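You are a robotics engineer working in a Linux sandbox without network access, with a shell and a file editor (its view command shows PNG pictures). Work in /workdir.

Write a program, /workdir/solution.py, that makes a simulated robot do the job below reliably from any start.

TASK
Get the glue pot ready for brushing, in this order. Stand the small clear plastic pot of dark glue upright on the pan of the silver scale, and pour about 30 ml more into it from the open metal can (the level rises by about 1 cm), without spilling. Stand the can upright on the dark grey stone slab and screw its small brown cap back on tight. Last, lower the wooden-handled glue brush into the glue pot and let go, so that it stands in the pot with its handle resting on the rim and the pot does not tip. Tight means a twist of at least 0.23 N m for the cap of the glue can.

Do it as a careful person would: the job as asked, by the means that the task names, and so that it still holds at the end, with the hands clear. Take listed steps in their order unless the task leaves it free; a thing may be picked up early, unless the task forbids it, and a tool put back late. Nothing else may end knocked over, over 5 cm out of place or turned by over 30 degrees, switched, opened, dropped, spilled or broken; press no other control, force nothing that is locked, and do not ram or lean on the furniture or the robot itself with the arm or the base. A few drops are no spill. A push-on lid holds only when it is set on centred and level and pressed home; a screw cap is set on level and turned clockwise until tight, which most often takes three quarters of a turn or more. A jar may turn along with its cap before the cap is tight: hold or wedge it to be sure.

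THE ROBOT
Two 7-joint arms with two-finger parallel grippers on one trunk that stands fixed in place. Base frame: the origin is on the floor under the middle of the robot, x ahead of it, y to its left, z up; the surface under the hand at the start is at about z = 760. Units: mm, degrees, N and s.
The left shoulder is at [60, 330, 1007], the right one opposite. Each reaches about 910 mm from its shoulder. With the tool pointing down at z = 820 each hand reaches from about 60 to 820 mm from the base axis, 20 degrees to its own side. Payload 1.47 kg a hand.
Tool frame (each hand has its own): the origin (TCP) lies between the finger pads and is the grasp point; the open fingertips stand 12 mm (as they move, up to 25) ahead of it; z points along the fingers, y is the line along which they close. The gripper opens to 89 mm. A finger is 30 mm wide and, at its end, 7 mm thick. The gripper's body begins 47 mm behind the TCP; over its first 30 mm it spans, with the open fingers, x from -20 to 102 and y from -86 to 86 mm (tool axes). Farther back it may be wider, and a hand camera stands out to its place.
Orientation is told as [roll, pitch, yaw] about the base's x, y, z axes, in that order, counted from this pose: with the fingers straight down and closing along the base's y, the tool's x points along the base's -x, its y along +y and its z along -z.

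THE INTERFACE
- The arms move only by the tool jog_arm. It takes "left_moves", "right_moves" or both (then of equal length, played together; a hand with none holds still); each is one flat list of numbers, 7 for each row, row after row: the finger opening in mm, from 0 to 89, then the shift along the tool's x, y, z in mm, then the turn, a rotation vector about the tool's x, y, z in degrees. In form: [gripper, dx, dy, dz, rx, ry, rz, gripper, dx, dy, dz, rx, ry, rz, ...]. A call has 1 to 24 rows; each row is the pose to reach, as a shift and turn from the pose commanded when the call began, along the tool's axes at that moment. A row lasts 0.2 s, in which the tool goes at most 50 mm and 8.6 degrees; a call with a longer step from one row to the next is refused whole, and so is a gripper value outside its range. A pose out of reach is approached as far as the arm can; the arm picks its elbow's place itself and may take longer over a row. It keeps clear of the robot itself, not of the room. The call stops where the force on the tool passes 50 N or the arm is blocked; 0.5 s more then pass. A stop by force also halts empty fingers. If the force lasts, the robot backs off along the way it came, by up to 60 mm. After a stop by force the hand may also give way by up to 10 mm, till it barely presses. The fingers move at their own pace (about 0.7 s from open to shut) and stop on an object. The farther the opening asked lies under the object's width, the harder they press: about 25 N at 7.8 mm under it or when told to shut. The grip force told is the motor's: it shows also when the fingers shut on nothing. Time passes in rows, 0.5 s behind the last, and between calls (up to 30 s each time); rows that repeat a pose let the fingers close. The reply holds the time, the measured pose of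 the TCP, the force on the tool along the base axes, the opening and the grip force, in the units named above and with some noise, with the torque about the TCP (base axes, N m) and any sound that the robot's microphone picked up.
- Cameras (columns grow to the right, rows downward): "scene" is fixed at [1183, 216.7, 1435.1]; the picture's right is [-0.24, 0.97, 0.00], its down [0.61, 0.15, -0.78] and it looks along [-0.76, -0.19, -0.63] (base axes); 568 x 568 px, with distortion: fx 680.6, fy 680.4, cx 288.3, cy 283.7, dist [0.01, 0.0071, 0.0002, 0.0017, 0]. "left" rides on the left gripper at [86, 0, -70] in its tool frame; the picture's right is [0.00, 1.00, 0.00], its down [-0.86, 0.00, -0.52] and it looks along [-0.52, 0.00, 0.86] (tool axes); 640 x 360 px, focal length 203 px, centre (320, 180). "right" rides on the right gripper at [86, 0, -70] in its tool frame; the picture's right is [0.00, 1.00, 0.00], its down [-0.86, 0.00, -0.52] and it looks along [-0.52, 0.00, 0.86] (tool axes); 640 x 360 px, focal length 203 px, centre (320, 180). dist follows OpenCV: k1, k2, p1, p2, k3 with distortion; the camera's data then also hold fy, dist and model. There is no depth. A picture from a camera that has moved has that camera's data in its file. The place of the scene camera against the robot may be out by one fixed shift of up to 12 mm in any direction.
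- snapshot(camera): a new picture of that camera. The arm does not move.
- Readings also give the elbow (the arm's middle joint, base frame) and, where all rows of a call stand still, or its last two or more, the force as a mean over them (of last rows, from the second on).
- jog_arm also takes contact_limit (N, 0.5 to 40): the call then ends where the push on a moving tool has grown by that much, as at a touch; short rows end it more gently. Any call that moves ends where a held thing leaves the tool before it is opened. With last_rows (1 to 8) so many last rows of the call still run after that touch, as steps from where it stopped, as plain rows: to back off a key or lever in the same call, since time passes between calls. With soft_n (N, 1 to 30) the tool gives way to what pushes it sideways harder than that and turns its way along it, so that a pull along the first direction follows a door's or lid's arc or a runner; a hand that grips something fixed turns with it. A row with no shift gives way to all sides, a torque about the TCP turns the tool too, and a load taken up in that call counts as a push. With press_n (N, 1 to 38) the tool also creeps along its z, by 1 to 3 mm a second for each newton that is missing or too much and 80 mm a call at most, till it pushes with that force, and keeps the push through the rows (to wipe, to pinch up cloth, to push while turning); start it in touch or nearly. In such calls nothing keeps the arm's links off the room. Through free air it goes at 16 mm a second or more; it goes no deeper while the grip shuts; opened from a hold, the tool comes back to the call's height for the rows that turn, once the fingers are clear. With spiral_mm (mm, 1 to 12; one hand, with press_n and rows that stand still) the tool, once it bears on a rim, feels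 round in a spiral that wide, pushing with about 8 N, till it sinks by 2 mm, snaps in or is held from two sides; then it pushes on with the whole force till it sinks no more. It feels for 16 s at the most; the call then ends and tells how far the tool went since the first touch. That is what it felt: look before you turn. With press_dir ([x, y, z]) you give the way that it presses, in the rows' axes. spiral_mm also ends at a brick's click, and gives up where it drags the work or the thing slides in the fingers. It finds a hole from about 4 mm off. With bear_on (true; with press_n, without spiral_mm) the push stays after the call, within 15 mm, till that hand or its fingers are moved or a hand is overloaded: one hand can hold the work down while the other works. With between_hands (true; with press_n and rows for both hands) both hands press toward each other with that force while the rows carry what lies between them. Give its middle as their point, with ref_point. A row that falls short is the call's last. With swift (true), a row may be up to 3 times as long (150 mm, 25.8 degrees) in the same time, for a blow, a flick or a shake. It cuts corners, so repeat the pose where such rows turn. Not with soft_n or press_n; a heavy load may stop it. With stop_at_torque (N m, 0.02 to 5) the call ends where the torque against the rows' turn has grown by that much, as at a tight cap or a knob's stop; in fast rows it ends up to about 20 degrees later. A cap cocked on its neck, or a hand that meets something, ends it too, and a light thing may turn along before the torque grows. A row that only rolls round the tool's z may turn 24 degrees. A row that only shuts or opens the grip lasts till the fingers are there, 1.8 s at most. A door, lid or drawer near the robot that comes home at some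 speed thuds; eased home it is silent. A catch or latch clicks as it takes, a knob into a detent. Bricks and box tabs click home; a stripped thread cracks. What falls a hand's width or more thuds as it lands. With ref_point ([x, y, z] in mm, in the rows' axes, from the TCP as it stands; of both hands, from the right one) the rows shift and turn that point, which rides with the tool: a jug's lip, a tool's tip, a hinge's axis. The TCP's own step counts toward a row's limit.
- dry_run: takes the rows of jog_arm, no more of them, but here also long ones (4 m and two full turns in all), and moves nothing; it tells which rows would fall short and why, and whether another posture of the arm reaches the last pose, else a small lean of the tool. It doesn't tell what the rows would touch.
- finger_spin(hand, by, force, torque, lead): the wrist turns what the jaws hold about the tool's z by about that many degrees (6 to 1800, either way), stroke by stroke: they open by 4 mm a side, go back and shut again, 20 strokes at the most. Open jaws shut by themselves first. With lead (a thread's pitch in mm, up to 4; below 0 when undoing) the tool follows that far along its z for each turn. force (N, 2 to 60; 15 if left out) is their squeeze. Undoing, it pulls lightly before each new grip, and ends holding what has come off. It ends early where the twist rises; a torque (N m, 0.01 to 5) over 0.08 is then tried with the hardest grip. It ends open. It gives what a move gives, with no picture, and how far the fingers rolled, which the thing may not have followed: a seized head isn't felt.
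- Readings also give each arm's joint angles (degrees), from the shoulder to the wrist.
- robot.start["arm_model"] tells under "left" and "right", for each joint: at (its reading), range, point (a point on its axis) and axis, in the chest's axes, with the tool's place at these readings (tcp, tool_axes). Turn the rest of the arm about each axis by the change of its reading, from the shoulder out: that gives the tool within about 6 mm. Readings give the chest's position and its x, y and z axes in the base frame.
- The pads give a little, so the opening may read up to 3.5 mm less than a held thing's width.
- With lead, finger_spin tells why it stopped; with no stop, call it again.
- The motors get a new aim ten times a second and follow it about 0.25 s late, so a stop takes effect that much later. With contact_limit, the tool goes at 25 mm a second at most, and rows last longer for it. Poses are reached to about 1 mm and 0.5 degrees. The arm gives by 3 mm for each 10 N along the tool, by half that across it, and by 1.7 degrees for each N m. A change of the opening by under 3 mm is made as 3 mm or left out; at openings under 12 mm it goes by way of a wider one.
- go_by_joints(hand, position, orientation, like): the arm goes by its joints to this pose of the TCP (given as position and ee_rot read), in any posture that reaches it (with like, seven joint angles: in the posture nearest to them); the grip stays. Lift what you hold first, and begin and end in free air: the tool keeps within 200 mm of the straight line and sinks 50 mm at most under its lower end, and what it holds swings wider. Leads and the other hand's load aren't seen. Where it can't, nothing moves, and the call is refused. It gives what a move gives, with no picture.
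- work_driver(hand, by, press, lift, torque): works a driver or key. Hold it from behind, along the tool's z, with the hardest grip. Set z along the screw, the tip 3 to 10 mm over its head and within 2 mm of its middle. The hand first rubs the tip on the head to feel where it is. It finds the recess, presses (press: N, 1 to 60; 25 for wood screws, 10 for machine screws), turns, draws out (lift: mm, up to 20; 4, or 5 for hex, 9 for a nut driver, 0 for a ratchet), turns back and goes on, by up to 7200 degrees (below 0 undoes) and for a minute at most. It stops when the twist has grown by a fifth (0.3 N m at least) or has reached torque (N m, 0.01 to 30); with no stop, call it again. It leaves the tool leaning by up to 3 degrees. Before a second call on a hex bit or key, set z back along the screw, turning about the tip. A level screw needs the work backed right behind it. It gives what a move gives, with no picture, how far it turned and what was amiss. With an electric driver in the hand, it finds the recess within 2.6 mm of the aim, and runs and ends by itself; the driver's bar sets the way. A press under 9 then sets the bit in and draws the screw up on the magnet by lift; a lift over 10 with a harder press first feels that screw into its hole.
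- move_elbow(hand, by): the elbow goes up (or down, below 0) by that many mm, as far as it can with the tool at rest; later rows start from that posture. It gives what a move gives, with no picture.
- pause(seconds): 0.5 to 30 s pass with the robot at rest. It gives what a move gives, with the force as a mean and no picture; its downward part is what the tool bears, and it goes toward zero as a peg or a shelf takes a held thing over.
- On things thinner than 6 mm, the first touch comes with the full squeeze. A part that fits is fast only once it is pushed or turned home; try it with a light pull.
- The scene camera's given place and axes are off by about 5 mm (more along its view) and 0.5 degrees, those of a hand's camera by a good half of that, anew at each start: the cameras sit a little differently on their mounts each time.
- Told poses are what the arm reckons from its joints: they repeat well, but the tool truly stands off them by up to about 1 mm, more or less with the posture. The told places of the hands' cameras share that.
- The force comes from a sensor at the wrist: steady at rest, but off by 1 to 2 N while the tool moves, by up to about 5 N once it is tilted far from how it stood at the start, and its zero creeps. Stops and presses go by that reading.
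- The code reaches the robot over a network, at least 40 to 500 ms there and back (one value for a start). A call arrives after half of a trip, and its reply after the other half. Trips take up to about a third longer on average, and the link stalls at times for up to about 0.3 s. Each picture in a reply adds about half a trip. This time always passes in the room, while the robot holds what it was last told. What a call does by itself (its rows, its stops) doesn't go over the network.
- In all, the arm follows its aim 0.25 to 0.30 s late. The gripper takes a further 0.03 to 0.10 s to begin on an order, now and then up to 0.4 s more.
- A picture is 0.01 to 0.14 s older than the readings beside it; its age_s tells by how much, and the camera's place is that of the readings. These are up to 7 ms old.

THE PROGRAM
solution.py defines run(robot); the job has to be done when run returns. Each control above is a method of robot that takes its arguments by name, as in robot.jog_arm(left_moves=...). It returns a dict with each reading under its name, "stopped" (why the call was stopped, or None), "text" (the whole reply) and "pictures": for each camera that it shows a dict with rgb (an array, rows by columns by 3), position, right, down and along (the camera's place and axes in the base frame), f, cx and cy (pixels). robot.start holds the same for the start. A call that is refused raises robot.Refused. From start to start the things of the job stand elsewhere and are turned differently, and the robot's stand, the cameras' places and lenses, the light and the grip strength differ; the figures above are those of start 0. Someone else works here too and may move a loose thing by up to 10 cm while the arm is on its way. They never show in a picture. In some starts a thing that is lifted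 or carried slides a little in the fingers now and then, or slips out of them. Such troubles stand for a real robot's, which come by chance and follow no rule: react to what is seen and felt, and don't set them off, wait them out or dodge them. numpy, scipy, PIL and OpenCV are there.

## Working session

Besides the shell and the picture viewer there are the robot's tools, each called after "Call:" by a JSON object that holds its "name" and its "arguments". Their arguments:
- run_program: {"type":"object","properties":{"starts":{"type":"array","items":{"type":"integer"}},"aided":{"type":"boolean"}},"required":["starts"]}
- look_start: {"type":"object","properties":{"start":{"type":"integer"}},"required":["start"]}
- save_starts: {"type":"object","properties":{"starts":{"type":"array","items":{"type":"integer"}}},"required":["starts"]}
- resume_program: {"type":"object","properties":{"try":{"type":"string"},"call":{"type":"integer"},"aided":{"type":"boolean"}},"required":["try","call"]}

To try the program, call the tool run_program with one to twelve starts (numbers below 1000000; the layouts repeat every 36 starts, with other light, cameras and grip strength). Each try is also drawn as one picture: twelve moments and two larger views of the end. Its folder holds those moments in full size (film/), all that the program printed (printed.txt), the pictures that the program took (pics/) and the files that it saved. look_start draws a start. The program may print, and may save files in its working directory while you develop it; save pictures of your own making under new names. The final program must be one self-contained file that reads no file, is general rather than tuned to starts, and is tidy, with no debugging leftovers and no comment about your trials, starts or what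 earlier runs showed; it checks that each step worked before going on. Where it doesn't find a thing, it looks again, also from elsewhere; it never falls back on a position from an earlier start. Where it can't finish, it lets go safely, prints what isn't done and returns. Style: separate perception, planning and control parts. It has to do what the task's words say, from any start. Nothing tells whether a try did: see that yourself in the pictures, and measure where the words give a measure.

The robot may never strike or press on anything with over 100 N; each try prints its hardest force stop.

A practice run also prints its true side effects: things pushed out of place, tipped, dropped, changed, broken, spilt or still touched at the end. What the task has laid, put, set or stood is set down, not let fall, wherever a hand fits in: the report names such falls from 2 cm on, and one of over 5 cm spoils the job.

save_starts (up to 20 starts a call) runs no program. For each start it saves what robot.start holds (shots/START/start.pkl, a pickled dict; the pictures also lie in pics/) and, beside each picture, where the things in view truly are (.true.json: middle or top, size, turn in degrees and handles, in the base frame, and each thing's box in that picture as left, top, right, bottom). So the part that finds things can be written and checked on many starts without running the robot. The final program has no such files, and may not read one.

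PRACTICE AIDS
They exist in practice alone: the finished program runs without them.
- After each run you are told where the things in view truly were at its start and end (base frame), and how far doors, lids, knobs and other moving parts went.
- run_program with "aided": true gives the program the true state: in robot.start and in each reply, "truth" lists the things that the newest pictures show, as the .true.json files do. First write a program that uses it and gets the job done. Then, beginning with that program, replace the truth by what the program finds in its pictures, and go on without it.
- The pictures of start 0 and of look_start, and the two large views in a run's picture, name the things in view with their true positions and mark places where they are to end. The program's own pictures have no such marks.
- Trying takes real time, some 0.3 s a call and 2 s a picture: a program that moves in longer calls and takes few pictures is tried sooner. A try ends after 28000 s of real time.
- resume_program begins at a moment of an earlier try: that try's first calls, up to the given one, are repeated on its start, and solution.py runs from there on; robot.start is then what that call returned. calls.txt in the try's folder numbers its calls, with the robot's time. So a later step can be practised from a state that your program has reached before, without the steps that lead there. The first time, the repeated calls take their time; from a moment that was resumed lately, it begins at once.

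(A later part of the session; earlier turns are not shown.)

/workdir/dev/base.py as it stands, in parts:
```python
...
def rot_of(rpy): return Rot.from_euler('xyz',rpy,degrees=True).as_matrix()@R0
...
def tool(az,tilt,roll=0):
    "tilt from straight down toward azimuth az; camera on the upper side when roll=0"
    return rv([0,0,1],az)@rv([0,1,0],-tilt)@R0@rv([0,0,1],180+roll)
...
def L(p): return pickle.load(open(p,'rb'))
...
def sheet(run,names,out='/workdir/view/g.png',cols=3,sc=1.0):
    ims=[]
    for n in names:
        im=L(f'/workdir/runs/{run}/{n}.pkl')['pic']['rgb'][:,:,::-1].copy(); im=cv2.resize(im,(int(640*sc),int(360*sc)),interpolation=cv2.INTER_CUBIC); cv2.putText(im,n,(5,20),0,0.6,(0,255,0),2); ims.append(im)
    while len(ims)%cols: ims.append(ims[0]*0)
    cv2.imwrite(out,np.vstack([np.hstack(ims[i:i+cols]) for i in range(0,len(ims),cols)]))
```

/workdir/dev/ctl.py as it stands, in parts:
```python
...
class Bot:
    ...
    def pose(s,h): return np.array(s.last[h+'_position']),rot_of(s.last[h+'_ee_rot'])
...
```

```bash
cd /workdir; cat solution.py; cd dev; python summ.py | cut -c1-330
```

```text
import sys,os,warnings
warnings.simplefilter('ignore')
sys.path.insert(0,'/workdir/dev')
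from ctl import *
from search5 import *
np.set_printoptions(precision=1)
def run(robot):
    t0=time.time()
    b=Bot(robot); T=b.truth; b.grip['right']=0; d=L('/workdir/shots/14/start.pkl')
    b.snap('right'); b.snap('left'); tp=np.r_[T['glue pot']['centre'][:2],778]; print(T['glue brush'],tp)
    p,R=b.pose('right'); c=R.T@(np.array(T['glue brush']['centre'])-p); dl=T['glue brush']['tilt']-90; B=rv([0,1,0],dl); tip=c-85*B[:,0]; print(c,tip,B[:,0])
    arm=Arm(d['arm_model']['right'],np.array(d['chest position'])); rng=np.random.default_rng(0); N=300; lean=39
    az=42+rng.uniform(-20,20,N); tilt=rng.uniform(70,90,N); roll=np.degrees(np.arccos(np.cos(np.radians(lean))/np.sin(np.radians(tilt))))*rng.choice([-1,1],N)
    Rb=TT(az,tilt,roll); u=Rb[:,:,0]*[1,1,0]; u/=np.linalg.norm(u,axis=1)[:,None]; Rt=Rb@B.T; off=-Rt@tip
    way=[(p,np.array([R]*N)),(tp+UP*110+off-40*HV(az),Rt),(tp+UP*80+off,Rt),(tp+UP*8-22*u+off,Rt),(tp+UP*8-22*u+off-60*Rt[:,:,2],Rt)]
    r=route(arm,way,[dict(c=tp,r=34,top=840),dict(c=np.array([589,63.]),r=43,top=926)],40,seed=np.array([b.last['right_joint angles']]*N)); i=r['i']; print(r,az[i],tilt[i],roll[i])
    W=[(np.broadcast_to(p,(N,3))[i],R[i]) for p,R in way]
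    b.move('left',tp+[-170,260,260],tool(-40,0,180)); b.move('left',tp+[-130,160,200],tool(-50,10,180))
    b.move('right',*W[1]); b.snap('right','b4'); b.snap('left','l4')
    b.move('right',*W[2]); b.snap('right','b5'); b.snap('left','l5'); print(T['glue brush'])
    b.move('right',*W[3],step=5,contact_limit=3); b.snap('right','b6'); b.snap('left','l6'); print(T['glue brush'],T['glue pot'])
    b.move('right',grip=40,hold=2); b.snap('right','b7'); b.snap('left','l7'); print(T['glue brush'])
    b.move('right',*W[4],step=15); b.snap('right','b8'); b.snap('left','l8'); print(T['glue brush'])
    b.wait(4); b.snap('scene','s9'); print(T['glue brush'],T['glue pot'])
    print('real',time.time()-t0)
 0 pot  437, 177,791 y-174 slr| pan  618, 270,778 y -90    | can  471, -72,843 y -92 slr| slab  711,  21,775 y  45 slr| br  545,-180,765 y  90 slr| cap  430,-180,767 y  90 slr| lid  390, 330,766 y  90 slr| 
 1 pot  477, 114,791 y 164 slr| pan  668, 220,778 y -90    | can  559, -71,843 y 103 slr| slab NONE br  595,-230,765 y  90 slr| cap  480,-230,767 y  90 slr| lid  440, 280,766 y  90 slr| 
 2 pot  414, 140,791 y  -2 slr| pan  618, 220,778 y -90    | can  513, -82,843 y -48 slr| slab NONE br  545,-230,765 y  90 slr| cap  430,-230,767 y  90 slr| lid  390, 280,766 y  90 slr| 
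 3 pot  466, 172,791 y   8 slr| pan  668, 220,778 y -90    | can  507, -25,843 y   9 slr| slab NONE br  595,-230,765 y  90 slr| cap  480,-230,767 y  90 slr| lid  440, 280,766 y  90 slr| 
 4 pot  464, 141,791 y-121 slr| pan  668, 270,778 y -90    | can  501, -90,843 y 121 slr| slab NONE br  595,-180,765 y  90 slr| cap  480,-180,767 y  90 slr| lid  440, 330,766 y  90 slr| 
 5 pot  484, 170,791 y -89 slr| pan  668, 220,778 y -90    | can  520, -49,843 y-180 slr| slab NONE br  595,-230,765 y  90 slr| cap  480,-230,767 y  90 slr| lid  440, 280,766 y  90 slr| 
 6 pot  406,  62,791 y -87 slr| pan  618, 220,778 y -90    | can  520,-117,843 y  -5 slr| slab NONE br  545,-230,765 y  90 slr| cap  430,-230,767 y  90 slr| lid  390, 280,766 y  90 slr| 
 7 pot  461,  87,791 y -13 slr| pan  668, 220,778 y -90    | can  497, -50,843 y  41 slr| slab NONE br  595,-230,765 y  90 slr| cap  480,-230,767 y  90 slr| lid  440, 280,766 y  90 slr| 
 8 pot  467, 115,791 y-174 slr| pan  668, 220,778 y -90    | can  546, -26,843 y  92 slr| slab NONE br  595,-230,765 y  90 slr| cap  480,-230,767 y  90 slr| lid  440, 280,766 y  90 slr| 
 9 pot  472,  63,791 y-109 slr| pan  668, 170,778 y -90    | can  516,-193,843 y -91 slr| slab NONE br  595,-280,765 y  90 slr| cap  480,-280,767 y  90 slr| lid  440, 230,766 y  90 slr| 
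10 pot  586, 106,791 y -46 slr| pan  718, 270,778 y -90    | can  607,-117,843 y   2 slr| slab NONE br  645,-180,765 y  90 slr| cap  530,-180,767 y  90 slr| lid  490, 330,766 y  90 slr| 
11 pot  581,  47,791 y 160 slr| pan  718, 270,778 y -90    | can  600, -85,843 y-173 slr| slab NONE br  645,-180,765 y  90 slr| cap  530,-180,767 y  90 slr| lid  490, 330,766 y  90 slr| 
12 pot  443,  23,791 y -98 slr| pan  568, 220,778 y -90    | can  474,-116,843 y 173 slr| slab NONE br  495,-230,765 y  90 slr| cap  380,-230,767 y  90 slr| lid  340, 280,766 y  90 slr| 
13 pot  410,  35,791 y   7 slr| pan  618, 170,778 y -90    | can  512, -67,843 y   8 slr| slab NONE br  545,-280,765 y  90 slr| cap  430,-280,767 y  90 slr| lid  390, 230,766 y  90 slr| 
14 pot  531, 227,791 y 146 slr| pan  718, 270,778 y -90    | can  587,  33,843 y -89 slr| slab NONE br  645,-180,765 y  90 slr| cap  530,-180,767 y  90 slr| lid  490, 330,766 y  90 slr| 
15 pot  476, 154,791 y-149 slr| pan  668, 220,778 y -90    | can  503,  -1,843 y 135 slr| slab  697,-103,775 y   0 slr| br  595,-230,765 y  90 slr| cap  480,-230,767 y  90 slr| lid  440, 280,766 y  90 slr| 
16 pot  478, 122,791 y 107 slr| pan  668, 170,778 y -90    | can  520,-150,843 y  90 slr| slab NONE br  595,-280,765 y  90 slr| cap  480,-280,767 y  90 slr| lid  440, 230,766 y  90 slr| 
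17 pot  411, 168,791 y 120 slr| pan  618, 220,778 y -90    | can  488, -36,843 y -78 slr| slab NONE br  545,-230,765 y  90 slr| cap  430,-230,767 y  90 slr| lid  390, 280,766 y  90 slr| 
18 pot  455, 119,791 y  14 slr| pan  618, 270,778 y -90    | can  475,   2,843 y-178 slr| slab  651,  39,775 y-100 slr| br  545,-180,765 y  90 slr| cap  430,-180,767 y  90 slr| lid  390, 330,766 y  90 slr| 
19 pot  482,  17,791 y  71 slr| pan  668, 220,778 y -90    | can  569,-112,843 y -36 slr| slab NONE br  595,-230,765 y  90 slr| cap  480,-230,767 y  90 slr| lid  440, 280,766 y  90 slr| 
20 pot  498, -16,791 y  41 slr| pan  668, 170,778 y -90    | can  520,-150,843 y  90 slr| slab NONE br  595,-280,765 y  90 slr| cap  480,-280,767 y  90 lr | lid  440, 230,766 y  90 slr| 
21 pot  551,  78,791 y  95 slr| pan  668, 220,778 y -90    | can  570, -95,843 y -80 slr| slab NONE br  595,-230,765 y  90 slr| cap  480,-230,767 y  90 slr| lid  440, 280,766 y  90 slr| 
22 pot  423,  56,791 y 146 slr| pan  618, 220,778 y -90    | can  496, -71,843 y-105 slr| slab NONE br  545,-230,765 y  90 slr| cap  430,-230,767 y  90 slr| lid  390, 280,766 y  90 slr| 
23 pot  480,  68,791 y  59 slr| pan  668, 170,778 y -90    | can  505, -59,843 y  18 slr| slab NONE br  595,-280,765 y  90 slr| cap  480,-280,767 y  90 slr| lid  440, 230,766 y  90 slr| 
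24 pot  359, 122,791 y 135 slr| pan  568, 220,778 y -90    | can  500, -33,843 y 162 slr| slab NONE br  495,-230,765 y  90 slr| cap  380,-230,767 y  90 slr| lid  340, 280,766 y  90 slr| 
25 pot  456,  55,791 y-141 slr| pan  668, 220,778 y -90    | can  557,-104,843 y-138 slr| slab NONE br  595,-230,765 y  90 slr| cap  480,-230,767 y  90 slr| lid  440, 280,766 y  90 slr| 
26 pot  545,  48,791 y-177 slr| pan  718, 220,778 y -90    | can  570,-100,843 y  90 slr| slab NONE br  645,-230,765 y  90 slr| cap  530,-230,767 y  90 slr| lid  490, 280,766 y  90 slr| 
27 pot  517,   7,791 y -91 slr| pan  718, 170,778 y -90    | can  576,-117,843 y  75 slr| slab NONE br  645,-280,765 y  90 slr| cap  530,-280,767 y  90 slr| lid  490, 230,766 y  90 slr| 
28 pot  499,  31,791 y  53 slr| pan  668, 220,778 y -90    | can  539, -99,843 y-155 slr| slab NONE br  595,-230,765 y  90 slr| cap  480,-230,767 y  90 slr| lid  440, 280,766 y  90 slr| 
29 pot  470,  15,791 y-152 slr| pan  668, 220,778 y -90    | can  571,-113,843 y  77 slr| slab NONE br  595,-230,765 y  90 slr| cap  480,-230,767 y  90 slr| lid  440, 280,766 y  90 slr| 
30 pot  413, 148,791 y  67 slr| pan  618, 220,778 y -90    | can  488, -45,843 y -88 slr| slab  712, -19,775 y-136 slr| br  545,-230,765 y  90 slr| cap  430,-230,767 y  90 slr| lid  390, 280,766 y  90 slr| 
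31 pot  406, 147,791 y-117 slr| pan  618, 220,778 y -90    | can  484, -26,843 y  90 slr| slab NONE br  545,-230,765 y  90 slr| cap  430,-230,767 y  90 slr| lid  390, 280,766 y  90 slr| 
32 pot  566,  81,791 y  85 slr| pan  718, 220,778 y -90    | can  589, -49,843 y 145 slr| slab NONE br  645,-230,765 y  90 slr| cap  530,-230,767 y  90 slr| lid  490, 280,766 y  90 slr| 
33 pot  464, 116,791 y  60 slr| pan  668, 170,778 y -90    | can  498, -84,843 y  16 slr| slab NONE br  595,-280,765 y  90 slr| cap  480,-280,767 y  90 slr| lid  440, 230,766 y  90 slr| 
34 pot  517,  35,791 y 170 slr| pan  718, 220,778 y -90    | can  559, -88,843 y 158 slr| slab NONE br  645,-230,765 y  90 slr| cap  530,-230,767 y  90 slr| lid  490, 280,766 y  90 slr| 
35 pot  414, 160,791 y  17 slr| pan  618, 270,778 y -90    | can  467, -22,843 y  66 slr| slab NONE br  545,-180,765 y  90 slr| cap  430,-180,767 y  90 slr| lid  390, 330,766 y  90 slr| 
0 [364.1, 144.2, 1122.2] [0.0, 0.0, -0.1] [436.3, -156.0, 1070.0] [-0.1, 0.1, 0.0] [-0.2, -0.1, 1007.0] [1183.   216.7 1435.1] 680.6 (568, 568, 3) 203.1 203.1
1 [363.2, 145.8, 1100.0] [0.2, 0.1, 0.0] [400.5, -231.8, 1065.7] [0.0, -0.1, 0.1] [0.1, 0.1, 1007.0] [ 723.8 -510.3 1600. ] 644.0 (568, 568, 3) 203.1 203.1
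2 [374.6, 115.3, 1119.8] [0.0, 0.0, 0.1] [368.7, -131.8, 1075.6] [0.0, 0.0, 0.1] [0.2, -0.1, 1007.3] [1081.1  426.7 1400.8] 618.5 (568, 568, 3) 203.1 203.1
3 [352.4, 171.8, 1098.2] [0.1, 0.0, 0.0] [376.8, -106.6, 1148.6] [0.0, 0.0, 0.0] [0.0, 0.0, 1006.8] [ 789.2 -447.3 1630.8] 583.2 (568, 568, 3) 203.1 203.1
4 [356.1, 164.5, 1133.6] [0.0, -0.1, 0.1] [417.8, -199.2, 1090.8] [0.1, -0.1, 0.0] [0.2, 0.2, 1006.7] [1081.5  552.6 1905.7] 766.5 (568, 568, 3) 203.1 203.1
5 [348.7, 178.1, 1114.0] [0.0, 0.0, 0.0] [372.1, -121.8, 1129.5] [0.0, -0.3, 0.2] [-0.1, 0.1, 1006.9] [1026.9 -308.2 1494.7] 543.5 (568, 568, 3) 203.1 203.1
6 [376.5, 107.8, 1131.5] [-0.2, 0.1, 0.1] [356.4, -162.0, 1165.5] [0.0, 0.1, 0.0] [-0.2, 0.0, 1007.0] [ 436.4  633.7 1559.3] 606.9 (568, 568, 3) 203.1 203.1
7 [377.0, 106.7, 1156.7] [0.0, 0.0, 0.1] [368.1, -132.8, 1161.4] [0.0, 0.0, 0.2] [-0.1, 0.0, 1007.1] [ 893.2  577.3 1507.6] 598.2 (568, 568, 3) 203.1 203.1
8 [351.2, 172.6, 1094.1] [0.0, 0.0, 0.0] [358.1, -158.4, 1094.6] [0.0, 0.0, 0.1] [-0.1, 0.1, 1006.9] [ 287.4  672.8 1422.1] 659.0 (568, 568, 3) 203.1 203.1
9 [387.4, 58.1, 1087.0] [0.0, 0.0, 0.1] [386.2, -254.5, 1079.0] [0.0, 0.0, 0.1] [-0.0, -0.1, 1006.9] [1268.1  -15.4 1369.1] 655.7 (568, 568, 3) 203.1 203.1
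10 [365.1, 141.2, 1095.1] [0.0, -0.1, 0.0] [351.9, -170.1, 1121.9] [0.1, 0.1, 0.1] [-0.0, 0.1, 1006.9] [ 741.6 -604.5 1444.7] 532.1 (568, 568, 3) 203.1 203.1
11 [355.7, 163.6, 1095.3] [0.0, 0.0, -0.1] [338.4, -196.8, 1157.2] [0.0, 0.0, 0.0] [0.1, -0.0, 1007.1] [1308.6  -47.3 1509.3] 582.2 (568, 568, 3) 203.1 203.1
12 [368.4, 133.3, 1102.5] [0.0, 0.0, 0.3] [394.0, -242.3, 1103.5] [0.0, 0.0, 0.1] [0.1, 0.1, 1007.0] [1188.     1.9 1533.6] 516.5 (568, 568, 3) 203.1 203.1
13 [379.5, 96.3, 1124.6] [0.0, 0.0, 0.0] [417.5, -200.2, 1079.1] [0.2, 0.1, -0.2] [0.0, 0.0, 1007.1] [1178.  -231.7 1513.6] 513.6 (568, 568, 3) 203.1 203.1
14 [355.5, 165.4, 1130.9] [0.0, 0.0, 0.1] [376.4, -109.1, 1129.9] [0.0, -0.1, 0.1] [-0.1, -0.1, 1007.0] [ 733.8  627.6 1543.1] 554.8 (568, 568, 3) 203.1 203.1
15 [405.4, 224.0, 1082.1] [0.0, -0.1, 0.1] [423.5, -186.5, 1078.8] [0.0, 0.0, 0.1] [0.0, 0.0, 1007.1] [1094.8   93.2 1522.2] 678.4 (568, 568, 3) 203.1 203.1
16 [373.2, 118.7, 1096.6] [0.0, 0.0, 0.0] [334.5, -204.0, 1148.4] [0.0, 0.1, 0.0] [0.0, 0.1, 1007.0] [ 766.9  411.7 1578.8] 565.2 (568, 568, 3) 203.1 203.1
17 [408.9, 216.6, 1089.1] [0.0, 0.0, -0.1] [366.5, -138.0, 1094.4] [-0.1, 0.1, 0.0] [0.0, -0.0, 1007.0] [ 682.1  537.9 1591.4] 563.8 (568, 568, 3) 203.1 203.1
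18 [359.1, 156.3, 1139.3] [0.0, 0.0, 0.1] [446.2, -206.1, 1058.8] [-0.1, 0.0, 0.2] [-0.0, -0.1, 1007.0] [ 387.2  662.5 1449.1] 674.0 (568, 568, 3) 203.1 203.1
19 [375.8, 109.0, 1106.7] [0.0, 0.0, 0.0] [411.6, -210.7, 1088.3] [0.1, 0.0, 0.0] [-0.2, 0.1, 1007.0] [1196.5 -163.5 1554.9] 510.2 (568, 568, 3) 203.1 203.1
20 [373.7, 117.1, 1154.7] [-0.1, 0.0, 0.1] [403.3, -226.8, 1104.7] [0.0, 0.0, 0.1] [-0.0, 0.2, 1006.9] [ 730.7  494.  1530.2] 605.9 (568, 568, 3) 203.1 203.1
21 [437.9, 150.5, 1060.3] [0.0, 0.0, 0.1] [425.8, -179.8, 1075.0] [-0.2, 0.0, 0.0] [0.1, -0.1, 1006.8] [1212.3 -154.4 1431.4] 580.9 (568, 568, 3) 203.1 203.1
22 [356.1, 163.5, 1158.2] [-0.2, -0.2, 0.1] [363.7, -145.4, 1129.9] [0.0, 0.0, 0.1] [-0.2, -0.0, 1007.1] [1148.   175.1 1459. ] 658.6 (568, 568, 3) 203.1 203.1
23 [443.7, 131.9, 1062.1] [0.0, 0.0, 0.0] [411.2, -213.0, 1061.4] [-0.3, -0.2, 0.1] [0.1, 0.2, 1007.0] [1018.6 -176.5 1631. ] 522.8 (568, 568, 3) 203.1 203.1
24 [344.3, 187.3, 1153.2] [0.0, -0.1, 0.0] [373.6, -119.1, 1165.4] [-0.2, 0.1, 0.0] [0.0, 0.0, 1007.1] [1145.6 -656.5 1773. ] 766.5 (568, 568, 3) 203.1 203.1
25 [364.9, 144.2, 1152.6] [0.0, 0.0, 0.1] [351.1, -172.4, 1129.6] [0.0, 0.0, 0.1] [0.0, -0.1, 1007.2] [ 944.9 -410.7 1501.1] 552.8 (568, 568, 3) 203.1 203.1
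26 [373.8, 115.4, 1164.9] [-0.1, -0.1, 0.0] [346.6, -181.0, 1165.5] [0.0, 0.0, 0.1] [0.2, 0.0, 1006.9] [ 972.1  363.4 1582.7] 562.9 (568, 568, 3) 203.1 203.1
27 [377.3, 105.5, 1117.9] [0.0, -0.1, -0.1] [352.4, -170.7, 1141.3] [0.0, 0.0, 0.0] [0.0, -0.0, 1007.0] [1277.7 -489.1 1801.7] 763.4 (568, 568, 3) 203.1 203.1
28 [432.8, 163.9, 1069.6] [0.0, 0.0, 0.0] [355.8, -164.0, 1102.8] [0.0, 0.0, 0.0] [-0.1, 0.1, 1007.0] [ 731.8 -595.3 1476.9] 637.6 (568, 568, 3) 203.1 203.1
29 [369.2, 130.6, 1150.8] [0.0, 0.0, 0.0] [353.7, -168.0, 1116.4] [0.0, 0.0, 0.0] [-0.0, -0.0, 1007.0] [ 590.8  634.  1557. ] 617.0 (568, 568, 3) 203.1 203.1
30 [367.9, 135.9, 1077.8] [0.0, -0.1, 0.1] [447.3, -201.8, 1083.5] [0.1, 0.0, 0.0] [0.0, 0.1, 1007.0] [ 752.7  471.8 1623.1] 548.5 (568, 568, 3) 203.1 203.1
31 [352.0, 171.0, 1137.5] [0.1, 0.0, 0.0] [372.6, -120.6, 1069.1] [0.0, 0.0, 0.0] [0.3, 0.2, 1006.9] [ 775.7  509.6 1604.4] 552.8 (568, 568, 3) 203.1 203.1
32 [368.2, 133.2, 1154.8] [-0.1, 0.1, 0.1] [367.5, -136.4, 1159.1] [0.0, 0.0, 0.0] [0.0, 0.1, 1007.0] [1164.7  491.5 1873.8] 766.5 (568, 568, 3) 203.1 203.1
33 [370.1, 127.4, 1078.7] [0.0, 0.0, 0.0] [338.3, -196.8, 1161.5] [0.0, 0.0, 0.0] [-0.0, -0.1, 1006.9] [1134.5  569.  1799. ] 766.5 (568, 568, 3) 203.1 203.1
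34 [375.0, 111.2, 1138.2] [0.0, 0.0, 0.0] [413.0, -208.3, 1074.7] [-0.1, 0.0, 0.1] [0.1, -0.0, 1007.0] [1208.4 -348.3 1858. ] 765.4 (568, 568, 3) 203.1 203.1
35 [344.8, 185.8, 1123.5] [0.0, 0.0, 0.0] [370.0, -128.3, 1133.0] [0.0, 0.0, 0.0] [-0.0, -0.2, 1007.0] [ 840.5  395.6 1592.6] 618.1 (568, 568, 3) 203.1 203.1
glue pot {((68.0, 68.0, 62.0), (760.0, 822.0))}
glue scale pan_top {((146.0, 140.0), ())}
refill can of glue {((86.0, 86.0, 166.0), (760.0, 926.0))}
granite slab_top {((180.0, 180.0), ())}
glue brush {((12.0, 11.0, 170.0), (759.0, 771.0))}
glue pot_top {((47.0, 47.0), ())}
cap of the glue can {((37.0, 37.0, 15.0), (760.0, 775.0))}
glue scale tare button {((), ())}
lid of the glue pot {((74.0, 74.0, 12.0), (760.0, 772.0))}
blunt bone folder {((149.0, 22.0, 7.0), (760.0, 767.0))}
crepe rubber block {((50.0, 50.0, 18.0), (760.0, 778.0))}
granite slab {((200.0, 200.0, 30.0), (760.0, 790.0))}
glue scale {((170.0, 220.0, 18.0), (760.0, 778.0))}
nozzle cap of the new glue bottle {((32.0, 31.0, 67.0), (864.0, 931.0))}
new glue bottle {((62.0, 61.0, 118.0), (760.0, 878.0))}
```

View /workdir/start0/pics/000_scene.png

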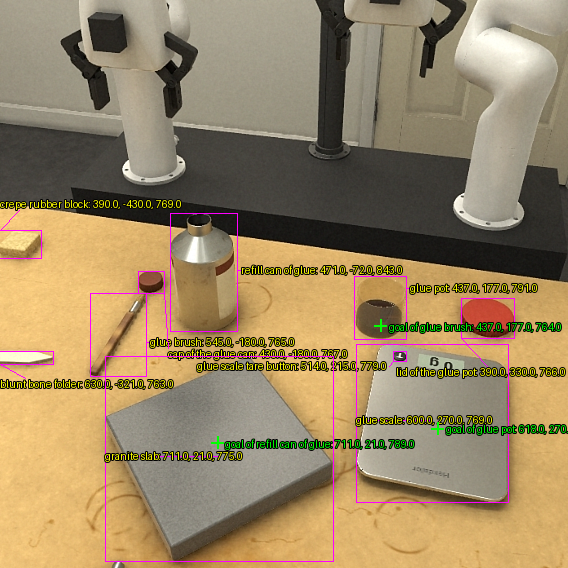

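View /workdir/start0/pics/000_left.png

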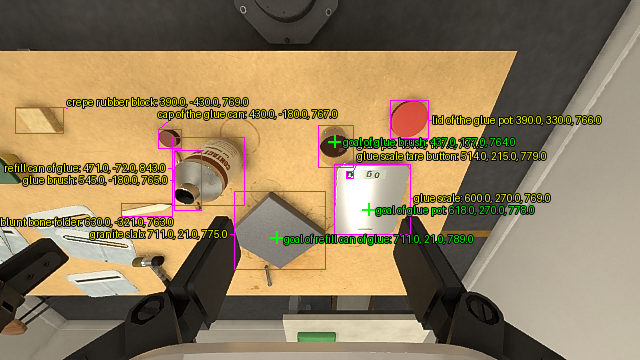

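View /workdir/start0/pics/000_right.png

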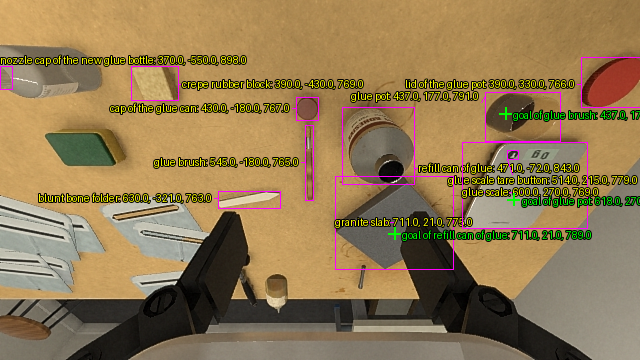

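```bash
cd /workdir; for r in runs/*; do echo $r: $(ls $r/*.pkl 2>/dev/null | xargs -n1 basename | sed 's/.pkl//' | tr '\n' ' '); done; cd dev; python -c "
from base import *
sheet('010_start0',['ls','pot1','pot4','pot7','can1','can2','can3','can4','can5','can6','slab1','slab3'],sc=0.8)"
```

```text
runs/003_start0: a0 a1 a10 a11 a2 a3 a4 a5 a6 a7 a8 a9
runs/004_start0: can1 can2 can3 can4 can5 can6 pot1 pot2 pot3 pot4 pot5 pot6 pot7 pot8 pot9 pour0 pour45 pour55 pour60 pour65 pour70 pour75 pour80 r30 r45 r55 r60 r65 r70 r75 r80 rend
runs/005_start0: lend pour0 pour45 pour60 pour70 pour75 pour78 pour80 pour82 pour84 pour86 pour88 pour90 r30 r45 r60 r70 r75 r78 r80 r82 r84 r86 r88 r90 rend rend2
runs/006_start0: back0 back1 back2 back3 pour90 pour92 pour94 pour96 r0 r1 r10 r11 r12 r13 r14 r15 r2 r3 r4 r5 r6 r7 r8 r9 side
runs/007_start0: can1 can1b can2 can3 can4 can5 can6 pot1 pot4 pot5 pot6 pot7 pot9 pour0 pour45 pour60 pourA pourB pourC r30 r_0 r_1 r_10 r_11 r_12 r_13 r_14 r_15 r_16 r_17 r_18 r_19 r_2 r_20 r_21 r_22 r_23 r_24 r_3 r_4 r_5 r_6 r_7 r_8 r_9
runs/007_start1: can1 can1b can2 can3 can4 can5 can6 pot1 pot4 pot5 pot6 pot7 pot9 pour0 pour45 pour60 pourA pourB pourC r30 r_0 r_1 r_10 r_11 r_12 r_13 r_14 r_15 r_16 r_17 r_18 r_19 r_2 r_20 r_21 r_22 r_23 r_24 r_25 r_26 r_3 r_4 r_5 r_6 r_7 r_8 r_9
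runs/008_start0: cap0 cap1 pourA r_0 r_1 r_10 r_11 r_12 r_13 r_14 r_15 r_16 r_17 r_18 r_19 r_2 r_20 r_21 r_22 r_23 r_3 r_4 r_5 r_6 r_7 r_8 r_9 sc slab0 slab1 slab2 slab3 slab4 up
runs/009_start0: pourA r_0 r_1 r_10 r_11 r_12 r_2 r_3 r_4 r_5 r_6 r_7 r_8 r_9 scA slab0 slab1 slab2 slab3 slab4 up
runs/010_start0: can1 can2 can3 can5 can6 cap0 cap1 cap2 cap3 cap4 ls on0 on1 pot1 pot4 pot7 pot9 rs sc slab1 slab3
runs/011_start0: a b s0 s1 s2 s3 s4 s5 s6 s7 s8
runs/012_start0: a b c h1 h2 h3 h4 h5 h6 h7 m s0 s1 s2 s3 s4 s5 s6 s7 s8 sc1 sc2
runs/013_start14: b0 b1 b2 b3 b4 b5 b6 b7 b8 l4 l5 l6 l7 l8 ls pot1 pot4 pot7 pot8 rs s9
runs/014_start14: b4 b5 b6 b7 b8 l4 l5 l6 l7 l8 s9Traceback (most recent call last):
  File "<string>", line 3, in <module>
    sheet('010_start0',['ls','pot1','pot4','pot7','can1','can2','can3','can4','can5','can6','slab1','slab3'],sc=0.8)
    ~~~~~^^^^^^^^^^^^^^^^^^^^^^^^^^^^^^^^^^^^^^^^^^^^^^^^^^^^^^^^^^^^^^^^^^^^^^^^^^^^^^^^^^^^^^^^^^^^^^^^^^^^^^^^^^^
  File "/workdir/dev/base.py", line 62, in sheet
    im=L(f'/workdir/runs/{run}/{n}.pkl')['pic']['rgb'][:,:,::-1].copy(); im=cv2.resize(im,(int(640*sc),int(360*sc)),interpolation=cv2.INTER_CUBIC); cv2.putText(im,n,(5,20),0,0.6,(0,255,0),2); ims.append(im)
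       ~^^^^^^^^^^^^^^^^^^^^^^^^^^^^^^^^
  File "/workdir/dev/base.py", line 51, in L
    def L(p): return pickle.load(open(p,'rb'))
                                 ~~~~^^^^^^^^
FileNotFoundError: [Errno 2] No such file or directory: '/workdir/runs/010_start0/can4.pkl'
```

View /workdir/view/g.png

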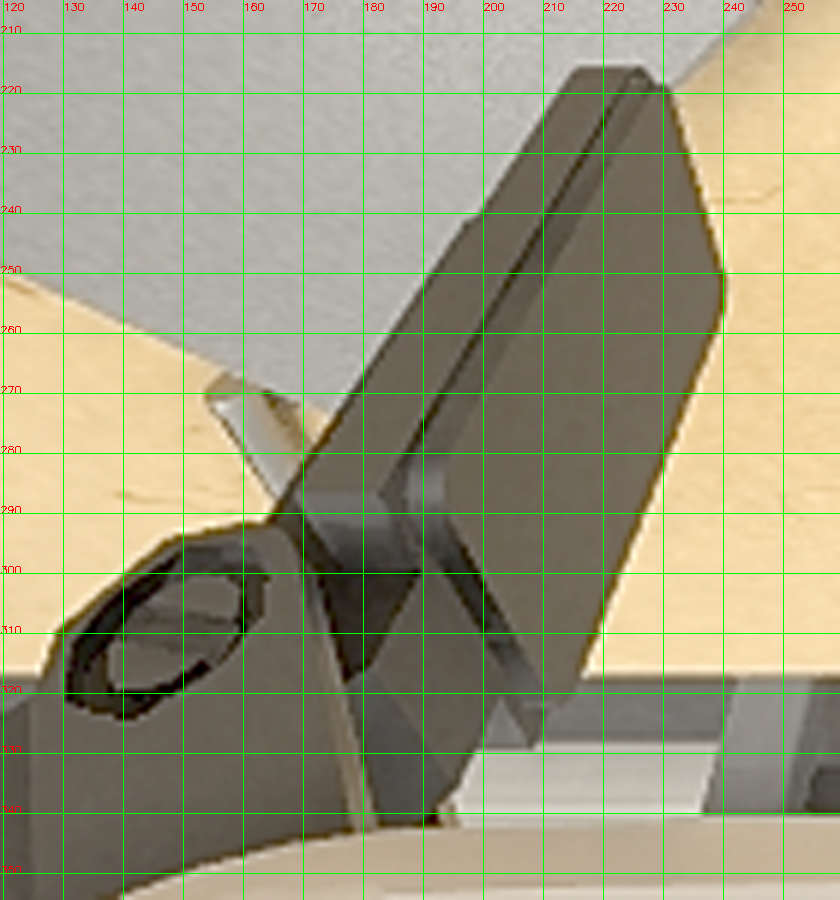

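```bash
cd /workdir/dev; python -c "
from base import *
sheet('010_start0',['ls','pot1','pot4','pot7','can1','can2','can3','can5','can6','slab1','slab3','cap0','cap1','cap2','cap3','cap4','on0','on1'],sc=0.8)"
```

```text
(no output)
```

View /workdir/view/g.png

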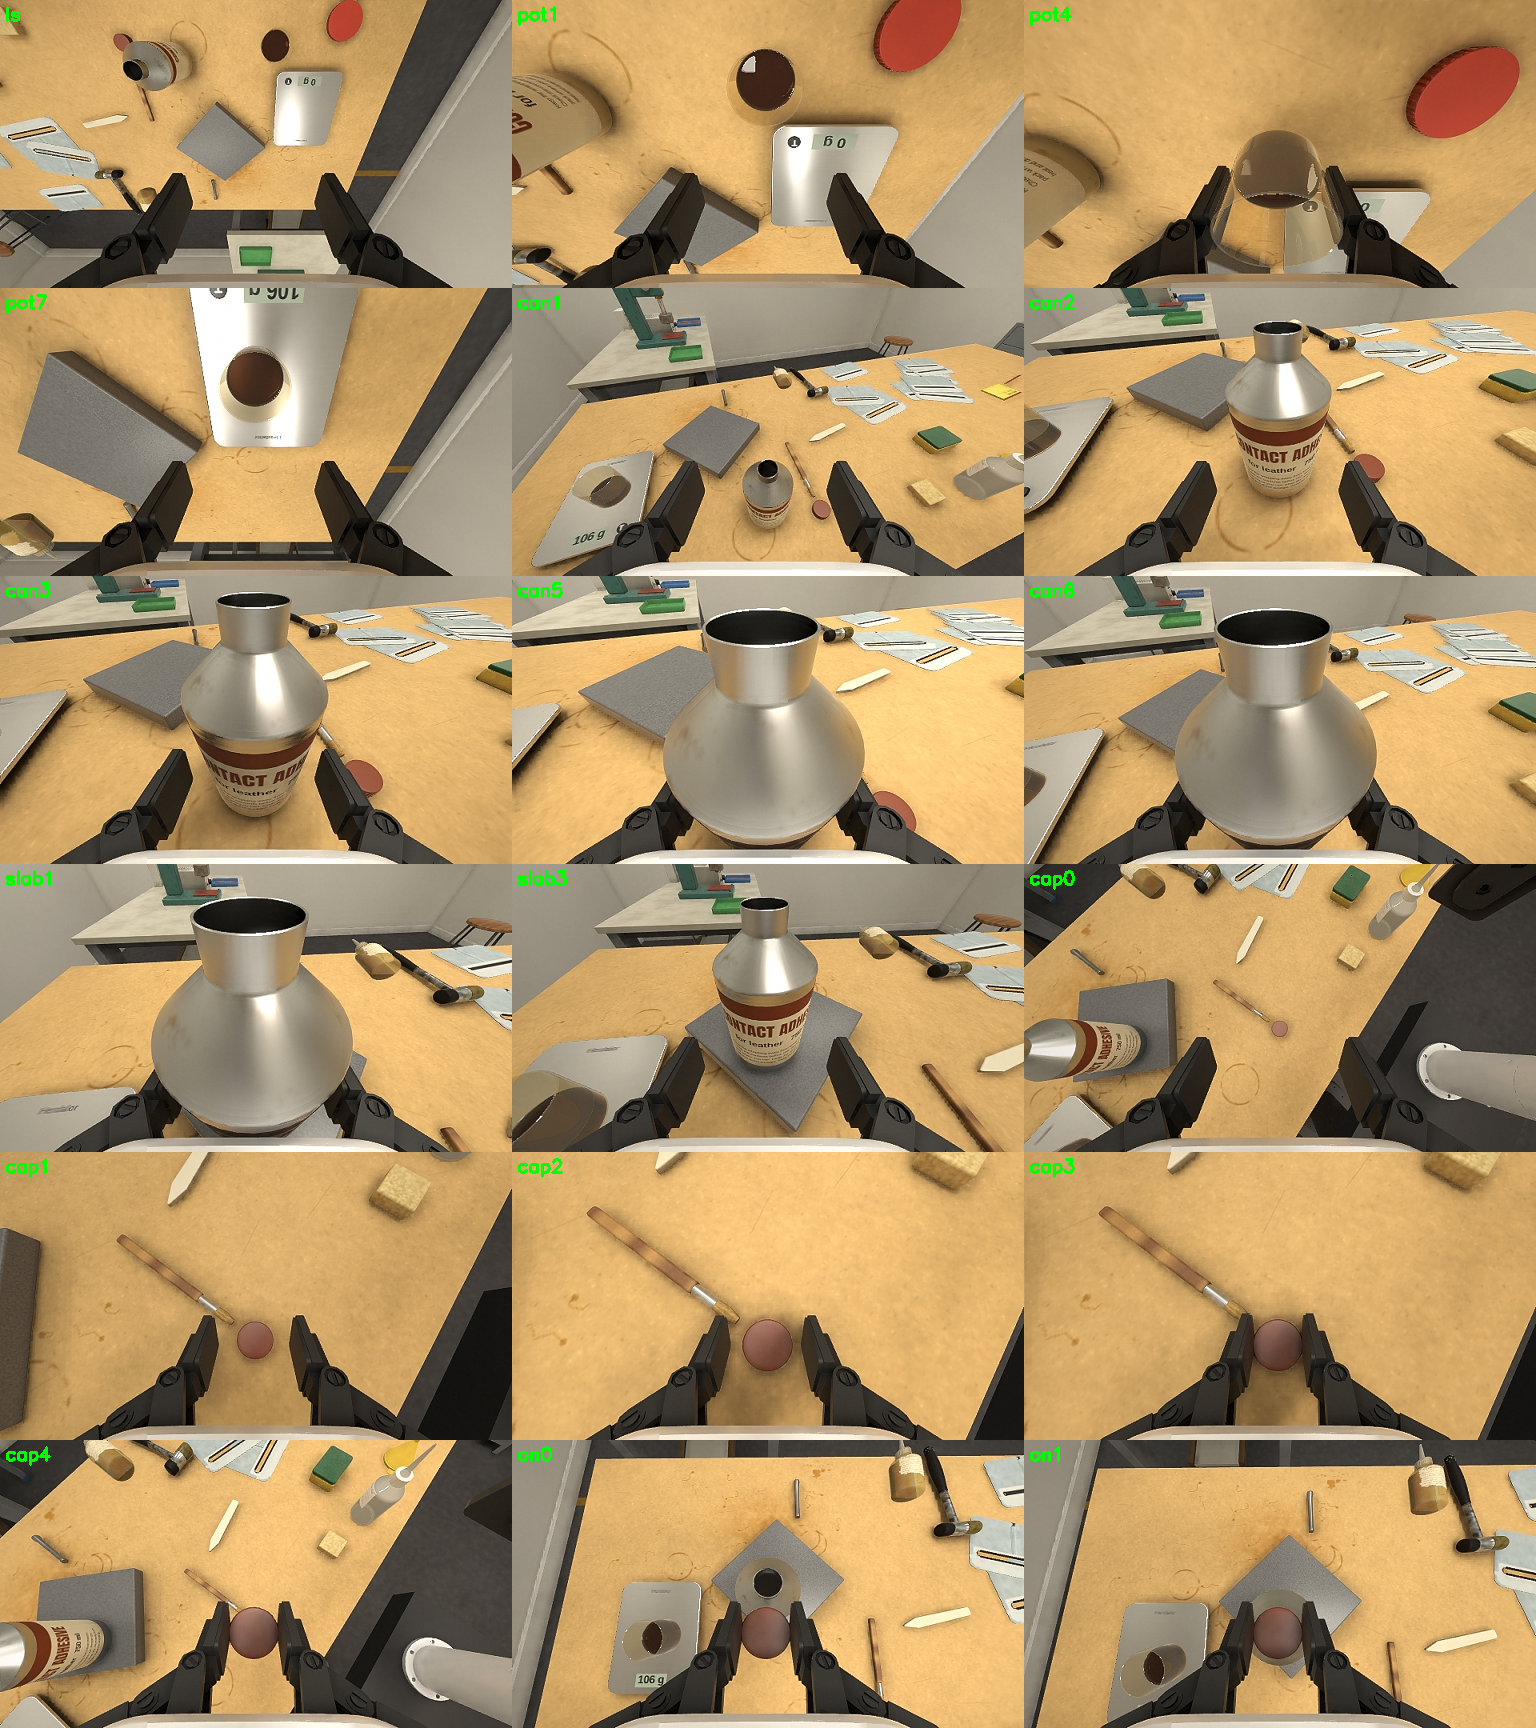

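```bash
cd /workdir/dev; python -c "
from base import *
sheet('013_start14',['b0','b1','b2','b3','b4','l4'],sc=0.9,out='/workdir/view/g1.png')
sheet('014_start14',['b4','l4','l5','b6','l6','l8'],sc=0.9,out='/workdir/view/g2.png')
cv2.imwrite('/workdir/view/g.png',np.vstack([cv2.imread('/workdir/view/g1.png'),cv2.imread('/workdir/view/g2.png')]))"
```

```text
(no output)
```

View /workdir/view/g.png

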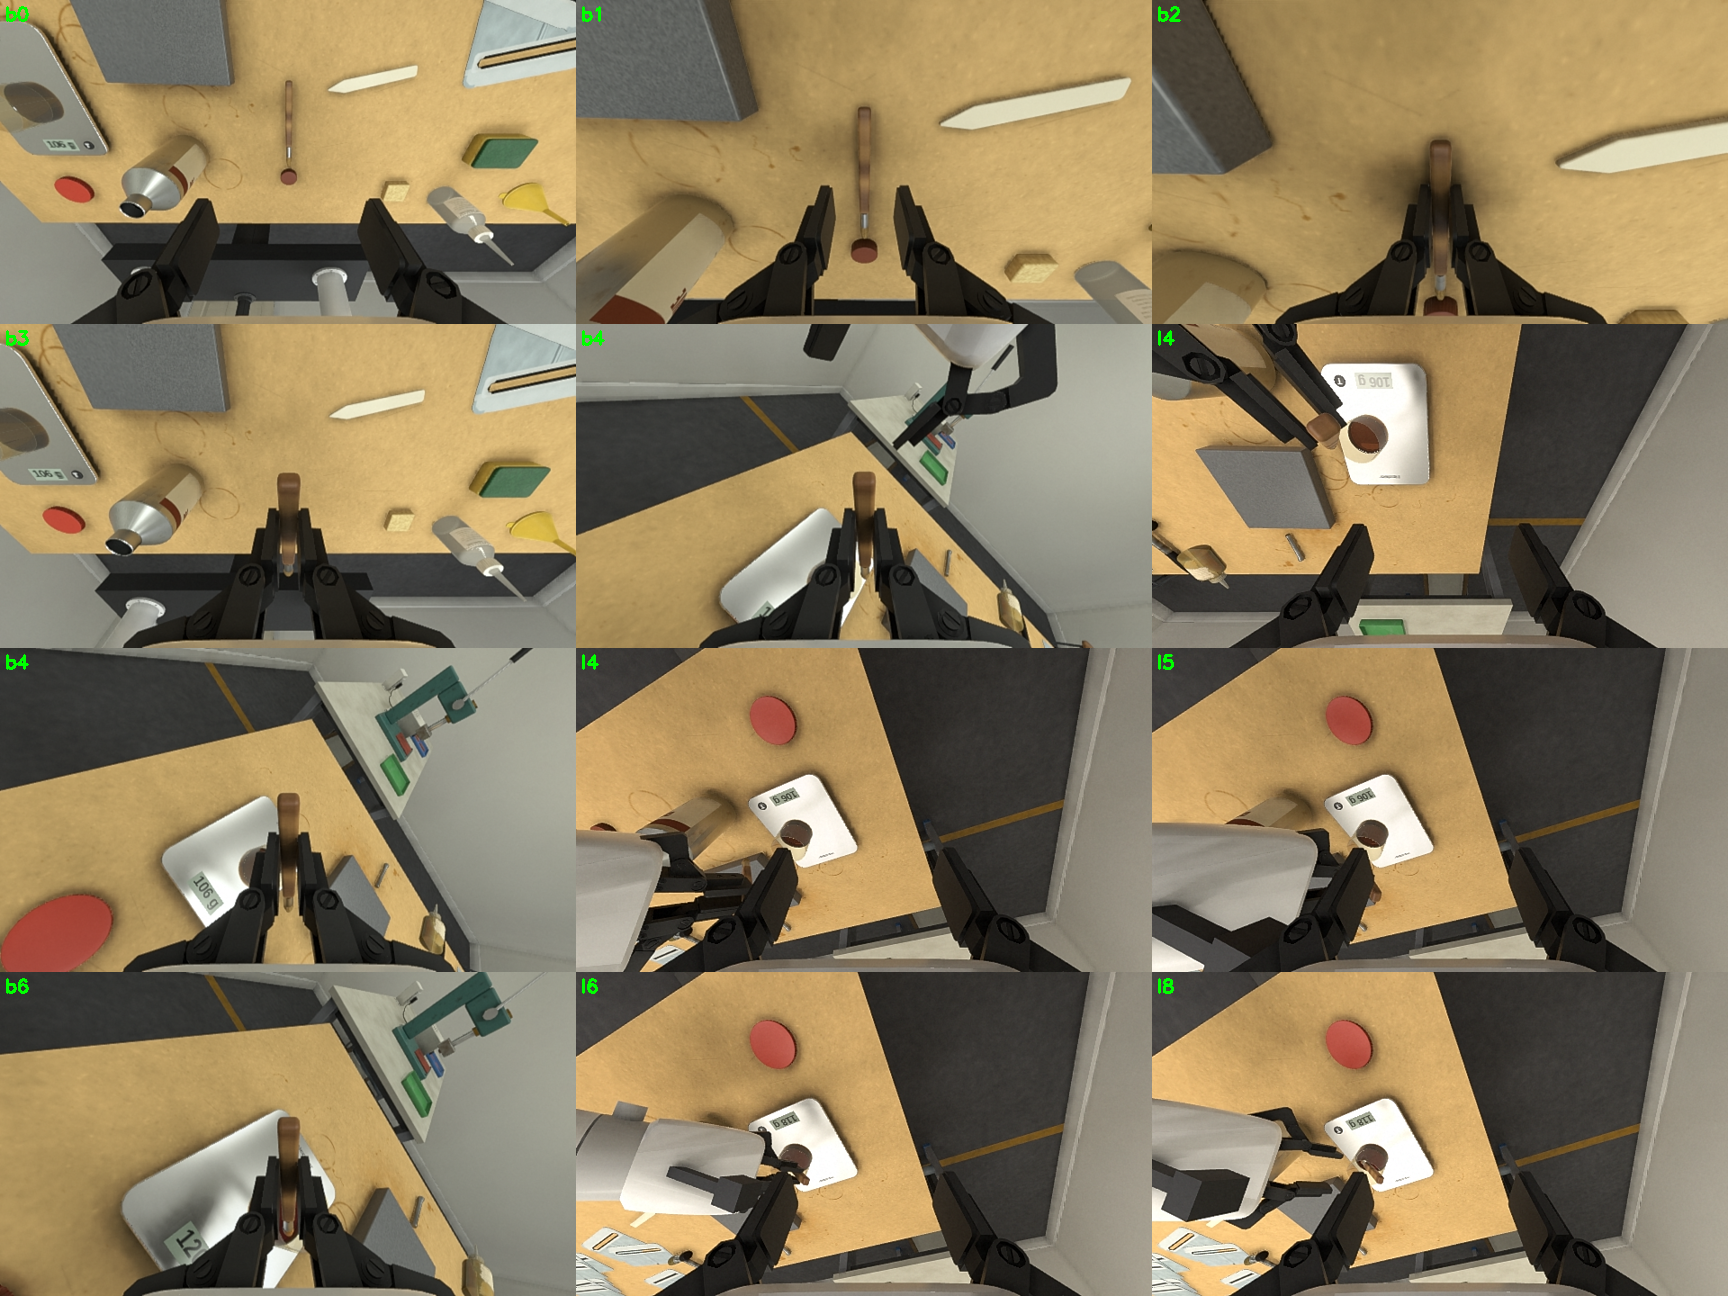

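```bash
mkdir -p /workdir/src; cd /workdir/src; cat > p0_head.py <<'EOF'
"""Gets the glue pot ready for brushing.

The pot goes on the scale and is topped up from the can, by the scale's display. The can goes on
the slab and is capped. The brush is stood in the pot. Units: mm, degrees, N, g and s.
"""
import itertools
import warnings
from collections import namedtuple

import cv2
import numpy as np
from scipy.ndimage import map_coordinates
from scipy.spatial.transform import Rotation

# ======================================================================================
# Sizes and geometry
# ======================================================================================

TABLE = 760.0
POT_RADIUS, POT_HEIGHT = 34.0, 62.0
CAN_RADIUS, CAN_HEIGHT, NECK_RADIUS = 43.0, 166.0, 16.0
CAP_RADIUS, CAP_HEIGHT = 18.5, 15.0
BRUSH_LENGTH, BRUSH_RADIUS = 170.0, 6.0
SLAB_HALF, SLAB_TOP = (100.0, 100.0), TABLE + 30
SCALE_HALF, PAN_TOP = (110.0, 85.0), TABLE + 18
PAN_MIDDLE, DISPLAY_MIDDLE, TARE_BUTTON = (18, 0, 18), (-86, 0, 18.5), (-86, -55, 0)

UP = np.array([0.0, 0.0, 1.0])
FINGERS_DOWN = np.diag([-1.0, 1.0, -1.0])
CAMERA_IN_TOOL = np.array([86.0, 0.0, -70.0])

Pose = namedtuple("Pose", "place axes")
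"""A place (..., 3) and a rotation matrix (..., 3, 3); leading dimensions list alternatives."""


def vector(*parts):
    return np.stack(np.broadcast_arrays(*parts), -1).astype(float)


def heading(azimuth):
    return vector(np.cos(np.radians(azimuth)), np.sin(np.radians(azimuth)), 0)


def azimuth_of(direction):
    return np.degrees(np.arctan2(direction[..., 1], direction[..., 0]))


def turn(axis, degrees):
    rotvec = np.asarray(axis, float) * np.radians(degrees)[..., None]
    return Rotation.from_rotvec(rotvec.reshape(-1, 3)).as_matrix().reshape(rotvec.shape + (3,))


def inverse(axes):
    return np.swapaxes(axes, -1, -2)


def rotate(axes, direction):
    return (axes @ np.asarray(direction, float)[..., None])[..., 0]


def point_of(pose, local):
    return pose.place + rotate(pose.axes, local)


def shifted(pose, by):
    return Pose(pose.place + by, pose.axes)


def tool_axes(azimuth, tilt, roll=0.0):
    """Fingers tilted from straight down toward an azimuth; at roll 0 the camera is on top."""
    return turn(UP, azimuth) @ turn([0, -1, 0], tilt) @ FINGERS_DOWN @ turn(UP, roll + 180.0)


def carrying(thing, in_tool):
    """The tool pose that brings a held thing, which sits at in_tool, to the pose thing."""
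    axes = thing.axes @ inverse(in_tool.axes)
    return Pose(thing.place - rotate(axes, in_tool.place), axes)


def seen_from(tool, thing):
    return Pose(rotate(inverse(tool.axes), thing.place - tool.place),
                inverse(tool.axes) @ thing.axes)


def composed(tool, in_tool):
    return Pose(point_of(tool, in_tool.place), tool.axes @ in_tool.axes)


def spacing(a, b):
    """Level distance between two places."""
    return np.linalg.norm((a - b)[..., :2], axis=-1)


def grid(*ranges):
    return np.stack(np.meshgrid(*ranges, indexing="ij"), -1).reshape(-1, len(ranges))


def ramp(value, zero, one):
    return np.clip((value - zero) / (one - zero), 0, 1)


EOF
cat > /workdir/dev/fing.py <<'EOF'
from base import *
ims=[]
for s in range(36):
    d=L(f'/workdir/shots/{s}/start.pkl')
    for h in('left','right'):
        ims.append(d['pictures'][h]['rgb'].astype(np.float32))
ims=np.array(ims); g=np.log(ims.mean(-1)+8)
m=np.median(ims,0)[...,::-1]
print(d['pictures']['left'].keys(), d['left_finger_gap'])
p=d['pictures']['left']; R=rot_of(d['left_ee_rot']); print(R.T@(p['position']-np.array(d['left_position'])), R.T@np.array([p['right'],p['down'],p['along']]).T, p['cx'],p['cy'],p['f'])
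cv2.imwrite('/workdir/view/g.png',cv2.resize(np.clip(m[190:,:]*1.4,0,255).astype(np.uint8),None,fx=3,fy=3,interpolation=cv2.INTER_CUBIC))
EOF
cd ../dev; python fing.py
```

```text
dict_keys(['position', 'right', 'down', 'along', 'f', 'cx', 'cy', 'age_s', 'rgb']) 88.8
[ 86.6  -0.6 -70. ] [[ 1.60e-03 -8.56e-01 -5.17e-01]
 [ 1.00e+00  7.00e-04  2.00e-03]
 [-1.40e-03 -5.17e-01  8.56e-01]] 320.0 180.0 203.1
```

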